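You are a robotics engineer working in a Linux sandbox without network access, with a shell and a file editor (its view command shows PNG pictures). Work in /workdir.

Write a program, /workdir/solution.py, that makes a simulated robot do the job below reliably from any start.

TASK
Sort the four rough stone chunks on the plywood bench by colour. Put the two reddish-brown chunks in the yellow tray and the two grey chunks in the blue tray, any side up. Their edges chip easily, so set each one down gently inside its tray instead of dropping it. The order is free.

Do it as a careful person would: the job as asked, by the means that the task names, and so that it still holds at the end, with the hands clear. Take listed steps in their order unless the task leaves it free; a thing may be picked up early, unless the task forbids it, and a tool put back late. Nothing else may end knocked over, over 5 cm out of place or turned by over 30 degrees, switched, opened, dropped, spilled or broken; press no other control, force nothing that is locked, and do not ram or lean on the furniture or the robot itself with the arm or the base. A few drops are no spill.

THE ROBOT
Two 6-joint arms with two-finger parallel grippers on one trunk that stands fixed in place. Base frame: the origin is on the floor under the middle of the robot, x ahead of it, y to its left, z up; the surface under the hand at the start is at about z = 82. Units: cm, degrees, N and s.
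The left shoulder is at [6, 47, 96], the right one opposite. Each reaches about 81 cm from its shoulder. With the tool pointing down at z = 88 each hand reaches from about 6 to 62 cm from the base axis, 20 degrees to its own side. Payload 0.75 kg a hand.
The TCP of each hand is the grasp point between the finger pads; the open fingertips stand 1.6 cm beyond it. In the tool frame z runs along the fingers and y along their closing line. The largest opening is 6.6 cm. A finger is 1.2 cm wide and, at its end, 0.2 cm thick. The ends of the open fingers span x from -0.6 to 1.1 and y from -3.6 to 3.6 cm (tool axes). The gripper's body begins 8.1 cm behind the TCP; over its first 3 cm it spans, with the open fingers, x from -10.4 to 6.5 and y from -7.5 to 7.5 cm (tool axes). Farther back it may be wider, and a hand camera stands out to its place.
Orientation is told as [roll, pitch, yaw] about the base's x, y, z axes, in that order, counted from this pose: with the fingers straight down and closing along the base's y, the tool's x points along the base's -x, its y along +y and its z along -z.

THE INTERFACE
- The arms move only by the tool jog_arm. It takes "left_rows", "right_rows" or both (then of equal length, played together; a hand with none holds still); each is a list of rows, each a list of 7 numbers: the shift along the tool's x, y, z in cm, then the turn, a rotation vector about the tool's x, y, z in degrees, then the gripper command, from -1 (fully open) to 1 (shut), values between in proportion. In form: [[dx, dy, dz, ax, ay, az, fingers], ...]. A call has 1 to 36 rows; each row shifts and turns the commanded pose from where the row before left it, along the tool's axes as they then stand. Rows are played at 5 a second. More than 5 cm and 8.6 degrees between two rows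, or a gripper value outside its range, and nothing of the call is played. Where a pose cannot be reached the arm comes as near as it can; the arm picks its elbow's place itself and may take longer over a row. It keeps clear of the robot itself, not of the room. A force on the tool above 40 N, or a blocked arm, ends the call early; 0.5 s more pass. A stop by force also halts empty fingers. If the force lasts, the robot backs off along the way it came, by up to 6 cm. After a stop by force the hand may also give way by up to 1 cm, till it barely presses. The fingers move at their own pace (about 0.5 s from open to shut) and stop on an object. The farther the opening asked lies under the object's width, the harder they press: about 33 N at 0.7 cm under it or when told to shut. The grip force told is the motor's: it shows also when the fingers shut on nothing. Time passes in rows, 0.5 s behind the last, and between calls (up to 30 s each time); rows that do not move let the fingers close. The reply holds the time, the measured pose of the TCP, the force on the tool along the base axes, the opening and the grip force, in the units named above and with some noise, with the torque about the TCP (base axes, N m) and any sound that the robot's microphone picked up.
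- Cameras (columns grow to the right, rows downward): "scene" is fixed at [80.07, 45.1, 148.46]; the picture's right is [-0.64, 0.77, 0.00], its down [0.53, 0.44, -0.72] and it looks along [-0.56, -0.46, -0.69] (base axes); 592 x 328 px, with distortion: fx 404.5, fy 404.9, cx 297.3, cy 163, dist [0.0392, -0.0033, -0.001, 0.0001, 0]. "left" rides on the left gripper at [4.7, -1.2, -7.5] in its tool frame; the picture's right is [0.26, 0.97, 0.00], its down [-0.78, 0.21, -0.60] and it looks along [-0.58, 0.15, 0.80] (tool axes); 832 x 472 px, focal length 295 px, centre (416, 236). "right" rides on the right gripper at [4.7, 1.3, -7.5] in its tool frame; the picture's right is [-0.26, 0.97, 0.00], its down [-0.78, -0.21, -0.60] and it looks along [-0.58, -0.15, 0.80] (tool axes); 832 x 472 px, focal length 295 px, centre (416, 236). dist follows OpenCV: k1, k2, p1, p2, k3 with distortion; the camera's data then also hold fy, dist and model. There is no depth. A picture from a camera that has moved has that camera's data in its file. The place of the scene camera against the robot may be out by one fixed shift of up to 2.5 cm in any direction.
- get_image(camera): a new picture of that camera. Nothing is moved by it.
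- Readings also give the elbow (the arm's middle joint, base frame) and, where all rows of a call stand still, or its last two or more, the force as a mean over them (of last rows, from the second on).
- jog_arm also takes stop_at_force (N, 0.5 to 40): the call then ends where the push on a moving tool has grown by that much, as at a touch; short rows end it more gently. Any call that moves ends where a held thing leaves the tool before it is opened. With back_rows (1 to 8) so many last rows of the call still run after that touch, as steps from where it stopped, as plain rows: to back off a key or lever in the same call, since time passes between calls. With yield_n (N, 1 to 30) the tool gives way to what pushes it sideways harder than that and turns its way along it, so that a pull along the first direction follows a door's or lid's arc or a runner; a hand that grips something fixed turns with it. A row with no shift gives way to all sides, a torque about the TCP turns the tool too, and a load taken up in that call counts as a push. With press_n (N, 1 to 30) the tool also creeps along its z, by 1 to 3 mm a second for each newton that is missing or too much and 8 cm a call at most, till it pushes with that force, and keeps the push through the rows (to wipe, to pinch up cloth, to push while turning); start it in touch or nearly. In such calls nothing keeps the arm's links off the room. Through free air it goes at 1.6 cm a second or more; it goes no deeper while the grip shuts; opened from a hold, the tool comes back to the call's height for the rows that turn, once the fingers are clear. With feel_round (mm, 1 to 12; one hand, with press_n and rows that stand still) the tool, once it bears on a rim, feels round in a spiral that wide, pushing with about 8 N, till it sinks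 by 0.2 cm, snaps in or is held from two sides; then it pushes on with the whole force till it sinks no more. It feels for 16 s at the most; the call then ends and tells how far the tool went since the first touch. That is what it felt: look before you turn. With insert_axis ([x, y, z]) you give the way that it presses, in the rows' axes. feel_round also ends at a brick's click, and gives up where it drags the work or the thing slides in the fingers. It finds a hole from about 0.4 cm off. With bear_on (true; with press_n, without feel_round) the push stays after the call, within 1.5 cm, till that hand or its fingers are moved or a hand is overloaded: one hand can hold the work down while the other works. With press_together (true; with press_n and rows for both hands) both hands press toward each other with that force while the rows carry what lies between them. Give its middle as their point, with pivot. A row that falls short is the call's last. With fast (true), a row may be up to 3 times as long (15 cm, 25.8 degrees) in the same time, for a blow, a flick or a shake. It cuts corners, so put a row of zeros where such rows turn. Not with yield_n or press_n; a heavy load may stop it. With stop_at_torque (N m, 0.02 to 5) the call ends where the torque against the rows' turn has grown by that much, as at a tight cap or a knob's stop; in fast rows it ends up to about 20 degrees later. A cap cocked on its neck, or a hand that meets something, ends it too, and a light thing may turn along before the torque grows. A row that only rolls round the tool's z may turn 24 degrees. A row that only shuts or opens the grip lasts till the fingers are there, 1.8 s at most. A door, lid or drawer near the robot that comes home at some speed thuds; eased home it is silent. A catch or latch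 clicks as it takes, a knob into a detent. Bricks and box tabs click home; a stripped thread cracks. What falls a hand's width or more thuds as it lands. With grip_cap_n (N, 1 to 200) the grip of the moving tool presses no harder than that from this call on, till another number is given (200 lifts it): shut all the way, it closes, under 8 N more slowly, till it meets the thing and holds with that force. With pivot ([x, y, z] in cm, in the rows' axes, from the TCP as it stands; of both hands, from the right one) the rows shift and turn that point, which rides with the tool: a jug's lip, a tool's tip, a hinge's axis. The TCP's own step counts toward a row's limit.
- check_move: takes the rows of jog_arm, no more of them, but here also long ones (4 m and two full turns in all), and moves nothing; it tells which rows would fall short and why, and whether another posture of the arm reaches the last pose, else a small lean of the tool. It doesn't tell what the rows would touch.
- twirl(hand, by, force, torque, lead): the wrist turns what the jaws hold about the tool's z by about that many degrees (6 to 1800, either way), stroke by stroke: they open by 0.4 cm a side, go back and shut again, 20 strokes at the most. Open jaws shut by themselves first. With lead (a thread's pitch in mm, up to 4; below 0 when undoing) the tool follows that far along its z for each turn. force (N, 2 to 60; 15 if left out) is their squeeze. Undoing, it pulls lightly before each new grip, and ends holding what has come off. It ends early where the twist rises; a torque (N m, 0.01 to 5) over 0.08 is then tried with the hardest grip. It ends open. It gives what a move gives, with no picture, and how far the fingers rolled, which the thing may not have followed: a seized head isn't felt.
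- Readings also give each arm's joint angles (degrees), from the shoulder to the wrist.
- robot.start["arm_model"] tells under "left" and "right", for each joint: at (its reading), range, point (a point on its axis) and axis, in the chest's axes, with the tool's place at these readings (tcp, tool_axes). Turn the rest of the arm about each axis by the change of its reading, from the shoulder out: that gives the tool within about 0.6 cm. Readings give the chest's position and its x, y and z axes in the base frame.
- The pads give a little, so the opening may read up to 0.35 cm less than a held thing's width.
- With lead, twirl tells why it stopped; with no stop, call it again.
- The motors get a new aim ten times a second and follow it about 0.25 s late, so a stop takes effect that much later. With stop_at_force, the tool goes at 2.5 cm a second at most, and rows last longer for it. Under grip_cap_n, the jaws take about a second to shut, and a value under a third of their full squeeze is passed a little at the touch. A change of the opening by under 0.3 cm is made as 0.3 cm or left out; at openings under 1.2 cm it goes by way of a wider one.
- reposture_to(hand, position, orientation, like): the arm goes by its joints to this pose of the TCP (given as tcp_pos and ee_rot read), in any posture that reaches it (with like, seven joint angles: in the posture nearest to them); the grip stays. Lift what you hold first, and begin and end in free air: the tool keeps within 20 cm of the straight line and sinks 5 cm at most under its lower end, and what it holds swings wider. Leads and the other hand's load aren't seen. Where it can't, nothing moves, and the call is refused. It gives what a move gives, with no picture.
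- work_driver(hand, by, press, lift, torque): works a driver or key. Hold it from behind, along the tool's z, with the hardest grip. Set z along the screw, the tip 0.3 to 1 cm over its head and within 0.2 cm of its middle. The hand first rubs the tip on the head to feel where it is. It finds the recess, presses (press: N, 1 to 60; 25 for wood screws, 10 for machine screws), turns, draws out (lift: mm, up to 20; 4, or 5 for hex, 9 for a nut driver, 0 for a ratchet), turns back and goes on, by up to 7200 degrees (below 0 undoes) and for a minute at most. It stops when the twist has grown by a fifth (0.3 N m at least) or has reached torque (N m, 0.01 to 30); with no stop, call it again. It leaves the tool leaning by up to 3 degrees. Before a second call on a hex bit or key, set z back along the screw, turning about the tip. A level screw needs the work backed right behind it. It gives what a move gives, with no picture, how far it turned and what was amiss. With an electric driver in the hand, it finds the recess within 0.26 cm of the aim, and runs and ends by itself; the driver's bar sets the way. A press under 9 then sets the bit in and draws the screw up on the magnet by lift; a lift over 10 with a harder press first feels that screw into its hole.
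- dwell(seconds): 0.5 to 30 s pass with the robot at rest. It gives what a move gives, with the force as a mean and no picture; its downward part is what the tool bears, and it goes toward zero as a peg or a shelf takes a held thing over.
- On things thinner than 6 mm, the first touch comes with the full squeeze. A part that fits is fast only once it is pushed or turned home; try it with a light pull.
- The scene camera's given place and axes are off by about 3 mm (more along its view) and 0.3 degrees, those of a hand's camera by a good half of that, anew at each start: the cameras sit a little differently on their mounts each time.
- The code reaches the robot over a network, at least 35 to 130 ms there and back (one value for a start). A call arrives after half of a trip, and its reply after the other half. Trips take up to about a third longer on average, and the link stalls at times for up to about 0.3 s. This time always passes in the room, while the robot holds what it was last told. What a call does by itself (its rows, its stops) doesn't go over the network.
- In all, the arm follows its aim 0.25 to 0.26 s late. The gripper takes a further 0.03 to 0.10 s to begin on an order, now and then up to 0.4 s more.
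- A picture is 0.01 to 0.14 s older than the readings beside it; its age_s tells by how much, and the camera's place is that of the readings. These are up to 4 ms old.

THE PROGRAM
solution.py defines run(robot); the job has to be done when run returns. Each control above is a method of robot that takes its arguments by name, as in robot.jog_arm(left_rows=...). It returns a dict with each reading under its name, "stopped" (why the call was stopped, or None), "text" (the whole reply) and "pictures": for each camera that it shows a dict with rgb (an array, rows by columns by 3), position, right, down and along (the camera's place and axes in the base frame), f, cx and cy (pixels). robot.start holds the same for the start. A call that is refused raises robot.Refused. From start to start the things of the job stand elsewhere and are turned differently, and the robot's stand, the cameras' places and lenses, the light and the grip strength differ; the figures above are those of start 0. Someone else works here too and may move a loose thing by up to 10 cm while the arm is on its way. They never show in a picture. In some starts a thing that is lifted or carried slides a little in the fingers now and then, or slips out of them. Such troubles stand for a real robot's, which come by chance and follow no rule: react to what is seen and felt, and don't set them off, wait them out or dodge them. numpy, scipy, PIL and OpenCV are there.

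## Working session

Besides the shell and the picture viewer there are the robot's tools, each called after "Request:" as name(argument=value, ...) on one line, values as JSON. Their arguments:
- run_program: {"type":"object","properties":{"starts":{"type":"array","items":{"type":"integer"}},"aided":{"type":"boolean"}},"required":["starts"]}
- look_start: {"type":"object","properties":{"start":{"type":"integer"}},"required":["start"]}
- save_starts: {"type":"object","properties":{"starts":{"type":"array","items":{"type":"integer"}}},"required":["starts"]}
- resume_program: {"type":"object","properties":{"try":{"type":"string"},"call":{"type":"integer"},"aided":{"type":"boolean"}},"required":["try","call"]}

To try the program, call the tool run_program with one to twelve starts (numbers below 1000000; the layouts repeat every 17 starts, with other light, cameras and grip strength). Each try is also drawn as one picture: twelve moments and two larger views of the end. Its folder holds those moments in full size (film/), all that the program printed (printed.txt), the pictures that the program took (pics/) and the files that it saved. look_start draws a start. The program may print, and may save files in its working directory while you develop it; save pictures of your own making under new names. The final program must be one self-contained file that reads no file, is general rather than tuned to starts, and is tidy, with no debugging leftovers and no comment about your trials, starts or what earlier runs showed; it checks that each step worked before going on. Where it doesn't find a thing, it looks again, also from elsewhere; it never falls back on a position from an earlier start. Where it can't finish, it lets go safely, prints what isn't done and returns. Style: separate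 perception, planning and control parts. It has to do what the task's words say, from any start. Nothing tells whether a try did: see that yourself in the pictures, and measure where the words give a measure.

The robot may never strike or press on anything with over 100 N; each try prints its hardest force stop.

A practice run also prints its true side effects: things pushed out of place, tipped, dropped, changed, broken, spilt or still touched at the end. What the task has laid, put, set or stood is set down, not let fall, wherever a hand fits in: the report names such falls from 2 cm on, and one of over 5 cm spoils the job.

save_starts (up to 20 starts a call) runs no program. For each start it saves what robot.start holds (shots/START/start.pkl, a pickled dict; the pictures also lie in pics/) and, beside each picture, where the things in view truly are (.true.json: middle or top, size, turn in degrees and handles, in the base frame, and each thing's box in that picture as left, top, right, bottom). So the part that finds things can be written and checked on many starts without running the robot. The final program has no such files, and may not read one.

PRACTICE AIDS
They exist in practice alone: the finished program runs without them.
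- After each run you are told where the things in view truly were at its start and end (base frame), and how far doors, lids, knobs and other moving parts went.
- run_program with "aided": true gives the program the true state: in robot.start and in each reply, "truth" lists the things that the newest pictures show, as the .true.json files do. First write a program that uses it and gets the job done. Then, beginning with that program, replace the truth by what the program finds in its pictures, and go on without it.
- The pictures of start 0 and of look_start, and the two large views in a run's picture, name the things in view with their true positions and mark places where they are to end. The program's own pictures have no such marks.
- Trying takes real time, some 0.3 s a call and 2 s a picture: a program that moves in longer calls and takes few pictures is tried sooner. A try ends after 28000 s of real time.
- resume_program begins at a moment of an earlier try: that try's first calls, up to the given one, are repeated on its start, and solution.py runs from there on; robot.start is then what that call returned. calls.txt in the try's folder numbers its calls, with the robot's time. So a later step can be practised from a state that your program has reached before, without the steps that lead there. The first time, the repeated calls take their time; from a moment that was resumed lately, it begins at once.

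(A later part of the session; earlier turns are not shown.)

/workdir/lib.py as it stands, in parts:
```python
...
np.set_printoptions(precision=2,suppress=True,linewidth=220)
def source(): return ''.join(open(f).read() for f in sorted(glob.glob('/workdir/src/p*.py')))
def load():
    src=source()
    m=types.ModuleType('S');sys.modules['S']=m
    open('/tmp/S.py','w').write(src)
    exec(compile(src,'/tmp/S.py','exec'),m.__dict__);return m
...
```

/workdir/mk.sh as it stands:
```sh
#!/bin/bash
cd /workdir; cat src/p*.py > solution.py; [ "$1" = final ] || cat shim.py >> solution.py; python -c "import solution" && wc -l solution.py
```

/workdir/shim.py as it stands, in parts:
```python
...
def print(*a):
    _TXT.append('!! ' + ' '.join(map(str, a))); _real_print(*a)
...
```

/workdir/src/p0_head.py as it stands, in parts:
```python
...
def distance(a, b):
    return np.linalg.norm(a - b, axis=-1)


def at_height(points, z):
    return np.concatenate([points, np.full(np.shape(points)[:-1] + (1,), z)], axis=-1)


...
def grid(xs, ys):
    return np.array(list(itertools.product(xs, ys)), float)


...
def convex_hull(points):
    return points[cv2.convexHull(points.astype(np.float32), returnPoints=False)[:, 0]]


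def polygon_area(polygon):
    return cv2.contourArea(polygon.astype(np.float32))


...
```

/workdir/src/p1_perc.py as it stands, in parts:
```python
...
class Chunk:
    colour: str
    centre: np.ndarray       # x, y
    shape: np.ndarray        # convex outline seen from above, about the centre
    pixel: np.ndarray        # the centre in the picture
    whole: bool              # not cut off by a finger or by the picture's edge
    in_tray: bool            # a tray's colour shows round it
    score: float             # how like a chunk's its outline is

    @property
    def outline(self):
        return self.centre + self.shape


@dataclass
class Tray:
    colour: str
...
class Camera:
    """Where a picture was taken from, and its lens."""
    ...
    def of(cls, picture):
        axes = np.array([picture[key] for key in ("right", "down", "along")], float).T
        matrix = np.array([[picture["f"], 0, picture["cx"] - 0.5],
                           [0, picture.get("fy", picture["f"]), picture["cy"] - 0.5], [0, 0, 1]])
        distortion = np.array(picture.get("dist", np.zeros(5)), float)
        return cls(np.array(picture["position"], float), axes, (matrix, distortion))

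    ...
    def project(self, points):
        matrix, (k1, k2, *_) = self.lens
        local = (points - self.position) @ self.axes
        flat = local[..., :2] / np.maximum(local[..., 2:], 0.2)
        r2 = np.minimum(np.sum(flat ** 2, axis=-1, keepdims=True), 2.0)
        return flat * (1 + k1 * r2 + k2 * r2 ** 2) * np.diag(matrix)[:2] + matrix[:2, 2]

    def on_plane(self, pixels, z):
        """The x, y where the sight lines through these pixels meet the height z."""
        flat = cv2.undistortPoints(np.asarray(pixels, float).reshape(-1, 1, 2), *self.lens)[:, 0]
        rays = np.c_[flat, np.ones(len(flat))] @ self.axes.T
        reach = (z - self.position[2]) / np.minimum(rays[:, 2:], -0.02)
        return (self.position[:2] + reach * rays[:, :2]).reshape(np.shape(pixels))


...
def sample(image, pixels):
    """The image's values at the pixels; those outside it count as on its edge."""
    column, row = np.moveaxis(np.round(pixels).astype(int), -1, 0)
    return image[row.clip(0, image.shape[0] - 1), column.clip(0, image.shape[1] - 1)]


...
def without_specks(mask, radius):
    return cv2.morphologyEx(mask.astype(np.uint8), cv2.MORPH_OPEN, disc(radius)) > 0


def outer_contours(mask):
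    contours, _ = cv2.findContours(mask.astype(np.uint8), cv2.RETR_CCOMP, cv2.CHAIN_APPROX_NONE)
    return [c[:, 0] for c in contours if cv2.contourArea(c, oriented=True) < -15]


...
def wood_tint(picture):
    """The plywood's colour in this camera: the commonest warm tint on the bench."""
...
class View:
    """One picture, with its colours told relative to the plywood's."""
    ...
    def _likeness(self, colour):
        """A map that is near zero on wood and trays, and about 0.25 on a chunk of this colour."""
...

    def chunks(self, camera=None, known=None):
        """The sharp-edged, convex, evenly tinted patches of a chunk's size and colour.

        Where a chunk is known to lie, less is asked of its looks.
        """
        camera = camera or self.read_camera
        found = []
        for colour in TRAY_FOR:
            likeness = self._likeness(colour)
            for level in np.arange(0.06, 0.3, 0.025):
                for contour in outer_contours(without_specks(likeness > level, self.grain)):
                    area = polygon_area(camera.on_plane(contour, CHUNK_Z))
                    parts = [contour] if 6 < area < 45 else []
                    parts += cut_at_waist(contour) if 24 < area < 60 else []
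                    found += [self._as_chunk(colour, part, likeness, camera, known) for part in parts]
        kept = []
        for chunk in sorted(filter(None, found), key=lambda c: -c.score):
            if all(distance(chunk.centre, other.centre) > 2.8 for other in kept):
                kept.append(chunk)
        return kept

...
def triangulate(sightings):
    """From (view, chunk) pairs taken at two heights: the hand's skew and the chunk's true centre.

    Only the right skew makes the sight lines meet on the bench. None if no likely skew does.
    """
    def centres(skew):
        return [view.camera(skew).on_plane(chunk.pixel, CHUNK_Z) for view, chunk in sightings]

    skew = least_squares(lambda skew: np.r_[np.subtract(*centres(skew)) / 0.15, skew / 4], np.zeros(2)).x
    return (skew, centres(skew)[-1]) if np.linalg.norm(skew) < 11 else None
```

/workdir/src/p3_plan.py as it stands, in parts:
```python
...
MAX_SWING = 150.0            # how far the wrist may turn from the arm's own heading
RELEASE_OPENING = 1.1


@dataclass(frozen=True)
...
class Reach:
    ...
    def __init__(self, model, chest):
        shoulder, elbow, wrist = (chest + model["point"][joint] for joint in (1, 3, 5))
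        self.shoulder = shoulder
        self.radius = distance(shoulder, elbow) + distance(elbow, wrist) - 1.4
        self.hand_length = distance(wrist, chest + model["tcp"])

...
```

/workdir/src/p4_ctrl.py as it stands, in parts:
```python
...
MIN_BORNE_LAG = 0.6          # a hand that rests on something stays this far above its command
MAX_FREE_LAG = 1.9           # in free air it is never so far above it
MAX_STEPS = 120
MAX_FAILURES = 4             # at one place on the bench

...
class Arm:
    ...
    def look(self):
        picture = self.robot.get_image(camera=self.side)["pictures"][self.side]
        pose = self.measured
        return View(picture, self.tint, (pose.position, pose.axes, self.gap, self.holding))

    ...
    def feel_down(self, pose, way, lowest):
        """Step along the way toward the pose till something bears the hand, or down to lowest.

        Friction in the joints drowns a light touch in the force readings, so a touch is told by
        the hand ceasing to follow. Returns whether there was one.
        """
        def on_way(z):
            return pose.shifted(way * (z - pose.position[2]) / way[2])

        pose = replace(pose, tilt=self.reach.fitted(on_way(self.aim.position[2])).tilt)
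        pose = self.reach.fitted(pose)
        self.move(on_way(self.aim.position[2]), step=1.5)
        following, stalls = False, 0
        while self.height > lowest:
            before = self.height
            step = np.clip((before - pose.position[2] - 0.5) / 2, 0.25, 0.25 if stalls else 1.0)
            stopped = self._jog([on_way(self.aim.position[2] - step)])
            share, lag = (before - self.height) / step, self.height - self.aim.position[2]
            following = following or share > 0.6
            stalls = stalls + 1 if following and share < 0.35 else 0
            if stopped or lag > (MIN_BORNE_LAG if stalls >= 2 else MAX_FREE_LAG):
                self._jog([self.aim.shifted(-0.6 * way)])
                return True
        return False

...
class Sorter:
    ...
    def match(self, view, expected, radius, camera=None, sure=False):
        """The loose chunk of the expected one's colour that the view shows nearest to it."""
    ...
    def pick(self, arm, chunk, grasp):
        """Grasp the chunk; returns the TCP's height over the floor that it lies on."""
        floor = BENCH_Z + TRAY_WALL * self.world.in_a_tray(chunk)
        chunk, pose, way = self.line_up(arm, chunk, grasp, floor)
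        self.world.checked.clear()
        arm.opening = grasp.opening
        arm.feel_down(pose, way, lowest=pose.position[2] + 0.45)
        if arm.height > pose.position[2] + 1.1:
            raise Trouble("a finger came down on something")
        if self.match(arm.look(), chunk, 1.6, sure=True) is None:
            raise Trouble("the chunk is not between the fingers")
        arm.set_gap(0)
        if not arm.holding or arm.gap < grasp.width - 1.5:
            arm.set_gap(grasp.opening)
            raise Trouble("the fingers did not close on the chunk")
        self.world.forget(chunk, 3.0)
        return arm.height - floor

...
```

```bash
cd /workdir && python3 - <<'E'
import glob,json
from PIL import Image
F=sorted(glob.glob('runs/019_start2416/pics/*.json'))
P=[(f[:-5],json.load(open(f))['position']) for f in F]
print([(p[0].split('/')[-1],round(p[1][2])) for p in P])
low=[i for i,p in enumerate(P) if p[1][2]<93.5]
im=Image.new('RGB',(416*4,236*((len(low)+1)//2)))
for k,i in enumerate(low):
    for j in (0,1): im.paste(Image.open(P[i-1+j][0]+'.png').resize((416,236)),(((k%2)*2+j)*416,(k//2)*236))
im.resize((1248,int(im.height*.75))).save('v_2416.png')
E
```

```text
[('000_left', 113), ('000_right', 115), ('000_scene', 139), ('004_scene', 139), ('006_right', 108), ('010_left', 108), ('014_right', 106), ('017_right', 104), ('019_right', 97), ('030_right', 91), ('036_left', 106), ('039_left', 104), ('041_left', 97), ('052_left', 92), ('057_left', 103), ('060_left', 99), ('062_left', 98), ('080_left', 91), ('085_left', 107), ('088_left', 106), ('090_left', 104), ('092_left', 97), ('104_left', 91), ('109_left', 103), ('111_left', 99), ('129_left', 92), ('134_left', 106), ('138_right', 105), ('140_right', 102), ('142_right', 95), ('153_right', 89), ('158_right', 101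), ('160_right', 97), ('162_right', 96), ('180_right', 90), ('184_right', 107), ('187_right', 106), ('189_right', 104), ('191_right', 97), ('202_right', 91), ('207_right', 103), ('209_right', 99), ('211_right', 99), ('228_right', 92), ('233_right', 106), ('236_left', 108)]
```

View /workdir/v_2416.png

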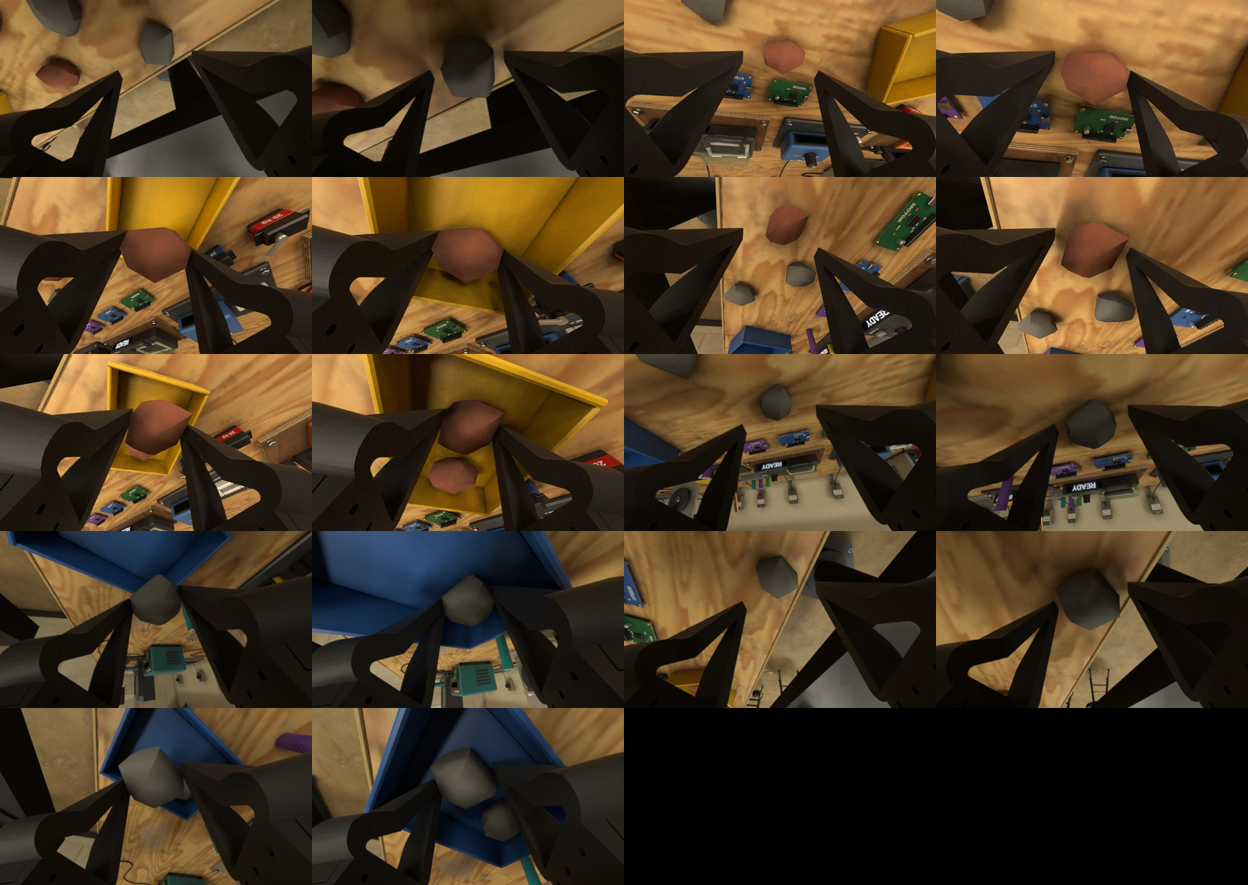

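```bash
cd /workdir && cat > t_one.py <<'E'
import sys,json,numpy as np,cv2,final_v1 as S
from PIL import Image
def load(p):
    d=json.load(open(p+'.json')); d['rgb']=np.array(Image.open(p+'.png').convert('RGB')); return d
d='runs/019_start2416/pics/'
tint=S.wood_tint(load(d+'000_right')); pic=load(d+'030_right')
cam=S.Camera.of(pic)
Rt=np.array([[-0.26,0.97,0],[-0.78,-0.21,-0.6],[-0.58,-0.15,0.8]]).T
axes=cam.axes@np.linalg.inv(Rt); tcp=cam.position-axes@[4.7,1.3,-7.5]
v=S.View(pic,tint,(tcp,axes,6.5,False))
c=(tcp+axes@S.PAD)[:2]
known=S.Chunk('grey',c,None,None,True,False,1)
print(tcp,[(k.colour,k.centre,k.score) for k in v.chunks(None,known)])
lk=v._likeness('grey')
for level in np.arange(0.06,0.3,0.025):
    for ct in S.outer_contours(S.without_specks(lk>level,2)):
        o=cam.on_plane(ct,S.CHUNK_Z)
        if cv2.pointPolygonTest(ct.astype(np.float32),(312.*1.33,70*1.33*2/1.33*1.33),False)>0 or np.linalg.norm(o.mean(0)-c)<4:
            print(round(level,3),round(S.polygon_area(o),1),round(S.polygon_area(ct)/S.polygon_area(S.convex_hull(ct)),2))
im=np.vstack([pic['rgb'],np.repeat((np.clip((lk+.1)/.55,0,1)*255).astype(np.uint8)[...,None],3,2)])
Image.fromarray(im).save('v_one.png')
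E
python3 t_one.py
```

```text
[34.1508443  -2.71049834 83.94193667] [('red', array([39.58249557, 10.3251332 ]), np.float64(0.07950164414757989))]
0.06 94.8 0.82
0.085 90.2 0.79
0.11 0.1 0.86
0.11 0.0 0.93
0.11 0.0 0.78
0.11 82.7 0.76
0.135 0.1 0.83
0.135 78.3 0.7
0.16 64.0 0.66
0.185 13.0 0.83
0.21 11.8 0.85
0.235 10.8 0.83
0.26 9.7 0.82
0.285 7.7 0.79
```

View /workdir/v_one.png

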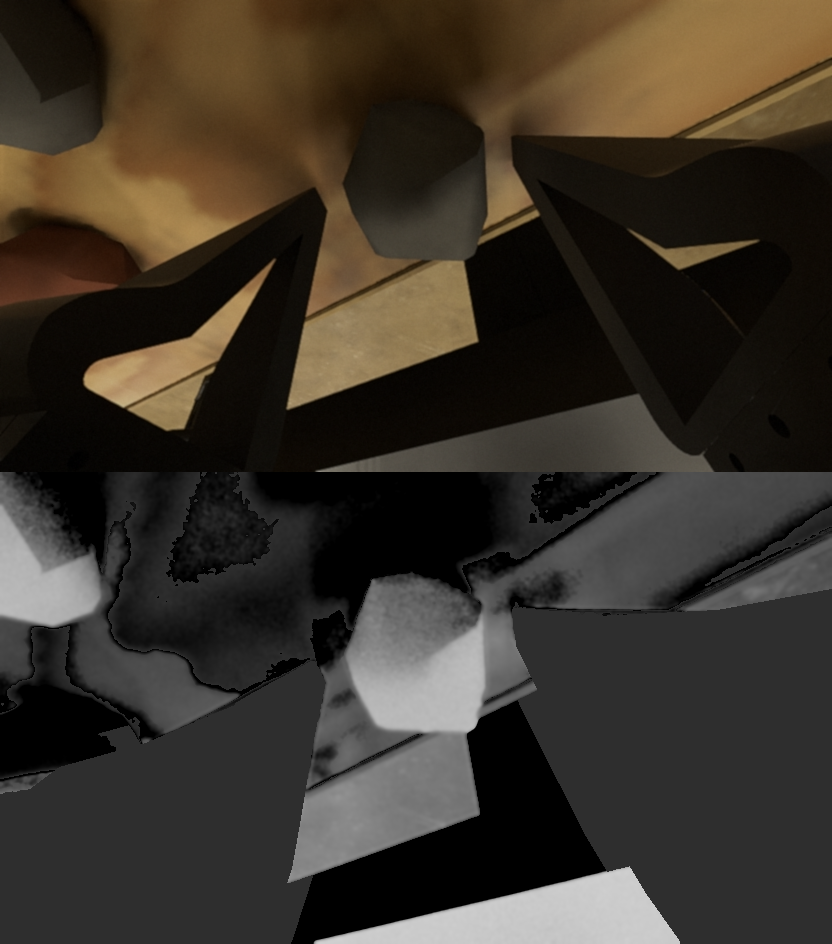

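```bash
cd /workdir && cat > t_between.py <<'E'
import sys,json,glob,numpy as np,cv2,final_v1 as S
from PIL import Image
from multiprocessing import Pool
np.set_printoptions(precision=2,suppress=True,linewidth=200)
def load(p):
    d=json.load(open(p+'.json')); d['rgb']=np.array(Image.open(p+'.png').convert('RGB')); return d
RT={'right':(np.array([[-0.26,0.97,0],[-0.78,-0.21,-0.6],[-0.58,-0.15,0.8]]).T,[4.7,1.3,-7.5]),'left':(np.array([[0.26,0.97,0],[-0.78,0.21,-0.6],[-0.58,0.15,0.8]]).T,[4.7,-1.2,-7.5])}
spots=S.at_height(S.grid(*2*[np.linspace(-0.8,0.8,7)]),0)
def one(d):
    out=[]
    for h in RT:
        try: tint=S.wood_tint(load(d+'000_'+h))
        except Exception: continue
        for f in sorted(glob.glob(d+f'*_{h}.json')):
            if json.load(open(f))['position'][2]>93.5: continue
            pic=load(f[:-5]); cam=S.Camera.of(pic); axes=cam.axes@np.linalg.inv(RT[h][0]); tcp=cam.position-axes@RT[h][1]
            if tcp[2]>85.2: continue
            v=S.View(pic,tint,(tcp,axes,6.5,False))
            L=[v._likeness(c) for c in ('red','grey')]
            pos=[np.median(S.sample(l,cam.project(tcp+spots))) for l in L]
            back=np.r_[axes[:2,0]/np.linalg.norm(axes[:2,0]),0]
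            neg=[np.median(S.sample(l,cam.project(tcp+4.6*back+spots))) for l in L]
            out.append((f,pos,neg))
    return out
R=sum(Pool(8).map(one,sorted(glob.glob('runs/01[0-9]_*/pics/'))),[])
pos=np.array([r[1] for r in R]); neg=np.array([r[2] for r in R]); red=pos[:,0]>pos[:,1]
q=[0,1,3,10,50,100]
print(len(R)); print('red pos',np.percentile(pos[red,0],q)); print('grey pos',np.percentile(pos[~red,1],q))
print('red on grey',pos[~red,0].max(),'grey on red',pos[red,1].max())
print('neg red',np.percentile(neg[:,0],[50,90,97,99,100]),'neg grey',np.percentile(neg[:,1],[50,90,97,99,100]))
for i in np.argsort(pos.max(1))[:8]: print(R[i][0],pos[i])
for i in np.argsort(-neg.max(1))[:8]: print('neg',R[i][0],neg[i])
E
python3 t_between.py
```

```text
414
red pos [0.23 0.24 0.25 0.25 0.27 0.31]
grey pos [0.21 0.23 0.24 0.26 0.28 0.3 ]
red on grey -0.098823965 grey on red -0.038494788
neg red [-0.02  0.04  0.06  0.27  0.29] neg grey [-0.06  0.05  0.08  0.18  0.29]
runs/011_start9/pics/143_right.json [-0.1   0.21]
runs/014_start38/pics/401_right.json [-0.1   0.22]
runs/019_start117/pics/059_right.json [-0.1   0.22]
runs/019_start3531/pics/188_right.json [-0.1   0.23]
runs/011_start6/pics/187_left.json [-0.1   0.23]
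runs/018_start103/pics/160_left.json [ 0.23 -0.04]
runs/011_start10/pics/193_left.json [-0.1   0.23]
runs/010_start2/pics/217_right.json [-0.1   0.24]
neg runs/014_start38/pics/447_right.json [-0.1   0.29]
neg runs/018_start111/pics/223_left.json [ 0.29 -0.1 ]
neg runs/018_start108/pics/170_left.json [ 0.28 -0.1 ]
neg runs/014_start45/pics/173_right.json [-0.1   0.28]
neg runs/010_start0/pics/268_right.json [-0.1   0.28]
neg runs/018_start102/pics/254_right.json [-0.1   0.28]
neg runs/011_start9/pics/223_left.json [ 0.28 -0.1 ]
neg runs/014_start43/pics/237_left.json [ 0.28 -0.1 ]
```

```bash
cd /workdir && sed -i 's/np.median(S.sample(l,cam.project(tcp+spots)))/np.percentile(S.sample(l,cam.project(tcp+spots)),25)/' t_between.py && python3 t_between.py | head -3; python3 - <<'E'
import glob
def rep(old,new):
    hits=[f for f in glob.glob('/workdir/src/p*.py') if old in open(f).read()]
    assert len(hits)==1,(old,hits)
    s=open(hits[0]).read(); assert s.count(old)==1; open(hits[0],'w').write(s.replace(old,new))
rep('''RELEASE_OPENING = 1.1
''','''RELEASE_OPENING = 1.1
REACH_MARGIN = 2.9           # nearer to full stretch, the joints' friction reads as an overload
''')
rep("distance(elbow, wrist) - 1.4","distance(elbow, wrist) - REACH_MARGIN")
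rep('''MAX_FREE_LAG = 1.9           # in free air it is never so far above it
''','''MAX_FREE_LAG = 1.9           # in free air it is never so far above it
TOUCH_FORCE = 8.0            # friction alone reads as less than this upward force
''')
rep('''        Friction in the joints drowns a light touch in the force readings, so a touch is told by
        the hand ceasing to follow. Returns whether there was one.
''','''        Friction in the joints blurs the force readings, so a touch is told by the hand ceasing
        to follow, and sooner where the force agrees. Returns whether there was one.
''')
rep('''            if stopped or lag > (MIN_BORNE_LAG if stalls >= 2 else MAX_FREE_LAG):
''','''            stalled = stalls >= (2 if self.upward_force > TOUCH_FORCE else 4)
            if stopped or lag > (MIN_BORNE_LAG if stalled else MAX_FREE_LAG):
''')
rep('''    @property
    def gap(self):
''','''    @property
    def upward_force(self):
        return self.reading[f"{self.side}_ft_force"][2]

    @property
    def gap(self):
''')
rep('''    def chunks(self, camera=None, known=None):
''','''    def stone_between_fingers(self, colour):
        """For a hand's view: whether this colour of stone fills the space round the TCP."""
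        offsets = np.linspace(-0.8, 0.8, 7)
        pixels = self.read_camera.project(self.pivot + at_height(grid(offsets, offsets), 0))
        return np.mean(sample(self._likeness(colour), pixels) > 0.12) > 0.75

    def chunks(self, camera=None, known=None):
''')
rep("        if self.match(arm.look(), chunk, 1.6, sure=True) is None:\n","        if not arm.look().stone_between_fingers(chunk.colour):\n")
rep("< 11 else None\n\n\n","< 11 else None\n\n") if False else None
E
tail -c 120 src/p1*.py | cat -A | tail -5; ls src; head -c 100 src/p2*.py | cat -A | head
```

```text
414
red pos [0.23 0.24 0.24 0.25 0.26 0.3 ]
grey pos [0.19 0.2  0.22 0.24 0.27 0.3 ]
(skew)) / 0.15, skew / 4], np.zeros(2)).x$
    return (skew, centres(skew)[-1]) if np.linalg.norm(skew) < 11 else None$
$
$
p0_head.py
p1_perc.py
p2_tray.py
p3_plan.py
p4_ctrl.py
$
@dataclass$
class TrayFit:$
    tray: Tray$
    skew: np.ndarray         # how the hand truly is turne
```

```bash
cd /workdir && sed -i '1{/^$/d}' src/p2_tray.py && ./mk.sh final && diff final_v1.py solution.py; cat t_seq.py | head -50
```

```text
1235 solution.py
328a329,334
>     def stone_between_fingers(self, colour):
>         """For a hand's view: whether this colour of stone fills the space round the TCP."""
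>         offsets = np.linspace(-0.8, 0.8, 7)
>         pixels = self.read_camera.project(self.pivot + at_height(grid(offsets, offsets), 0))
>         return np.mean(sample(self._likeness(colour), pixels) > 0.12) > 0.75
> 
410d415
< 
492a498
> REACH_MARGIN = 2.9           # nearer to full stretch, the joints' friction reads as an overload
536c542
<         self.radius = distance(shoulder, elbow) + distance(elbow, wrist) - 1.4
---
>         self.radius = distance(shoulder, elbow) + distance(elbow, wrist) - REACH_MARGIN
710a717
> TOUCH_FORCE = 8.0            # friction alone reads as less than this upward force
745a753,756
>     def upward_force(self):
>         return self.reading[f"{self.side}_ft_force"][2]
> 
>     @property
813,814c824,825
<         Friction in the joints drowns a light touch in the force readings, so a touch is told by
<         the hand ceasing to follow. Returns whether there was one.
---
>         Friction in the joints blurs the force readings, so a touch is told by the hand ceasing
>         to follow, and sooner where the force agrees. Returns whether there was one.
830c841,842
<             if stopped or lag > (MIN_BORNE_LAG if stalls >= 2 else MAX_FREE_LAG):
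---
>             stalled = stalls >= (2 if self.upward_force > TOUCH_FORCE else 4)
>             if stopped or lag > (MIN_BORNE_LAG if stalled else MAX_FREE_LAG):
1078c1090
<         if self.match(arm.look(), chunk, 1.6, sure=True) is None:
---
>         if not arm.look().stone_between_fingers(chunk.colour):
"""Replay the tray fits of every put_in_tray of the runs; report inlier shares and errors."""
from lib import *
import sys,pickle,re
from multiprocessing import Pool
_bm=S.box_misfit
def one(d):
    r=Run(d); out=[]; seqs=[]; cur=None
    for l in open(r.d+'/trace.txt'):
        if l.startswith('>> put_in_tray'): cur=[S.TRAY_FOR[re.search(r'<(\w+) ',l)[1]],[]]; seqs.append(cur)
        elif l.startswith('>> ') and 'feel_down' not in l: cur=None
        elif 'feel_down' in l and cur and l.startswith('>>'): cur[1].append('|')
        elif cur and re.match(r'\s+\d+ pic (left|right)',l): cur[1].append(int(l.split()[0]))
    for col,ns in seqs:
        pre=ns[:ns.index('|')] if '|' in ns else ns; post=ns[ns.index('|')+1:][:1] if '|' in ns else []
        if len(pre)<2: continue
        t=[t for t in r.truth(pre[0]) if t['name']=='parts tray' and (t['centre'][1]>5)==(col=='yellow')][0]
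        exp=S.Tray(col,np.array(t['centre'][:2])+[.5,-.5],t['yaw']+2)
        for grp in (pre[:1],pre[:2],pre[:3],post):
            if not grp or grp[0]=='|': continue
            last=[]
            def bm(tr,cam,b):
                o=_bm(tr,cam,b); last.append(o); return o
            S.box_misfit=bm
            f=S.fit_tray([r.view(n) for n in grp],col,exp)
            sh=min([np.mean(abs(o)<3) for o in last[-len(grp):]] or [-1])
            out.append((d,col,grp,grp is post,sh,f and np.linalg.norm(f.tray.centre-t['centre'][:2]),f and f.doubt))
    return out
if __name__=='__main__':
    with Pool(2) as p: R=sum(p.map(one,sys.argv[1:],1),[])
    for col in ('yellow','blue'):
        for k in (1,2,3,0):
            X=np.array([[x[4],x[5] or 9,x[6] or 9] for x in R if x[1]==col and (x[3] if k==0 else len(x[2])==k and not x[3])])
            print(col,k,len(X),'share',np.percentile(X[:,0],[0,5,25,50]),'err',np.percentile(X[:,1],[50,90,100]),'doubt',np.percentile(X[:,2],[50,100]))
    for x in R:
        if x[4]<.85: print(x[:3],np.array([x[4],x[5] or 9,x[6] or 9]))
```

```bash
cd /workdir && cp solution.py final_v2.py && python3 -m pyflakes solution.py 2>/dev/null
```

```text
(no output)
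```

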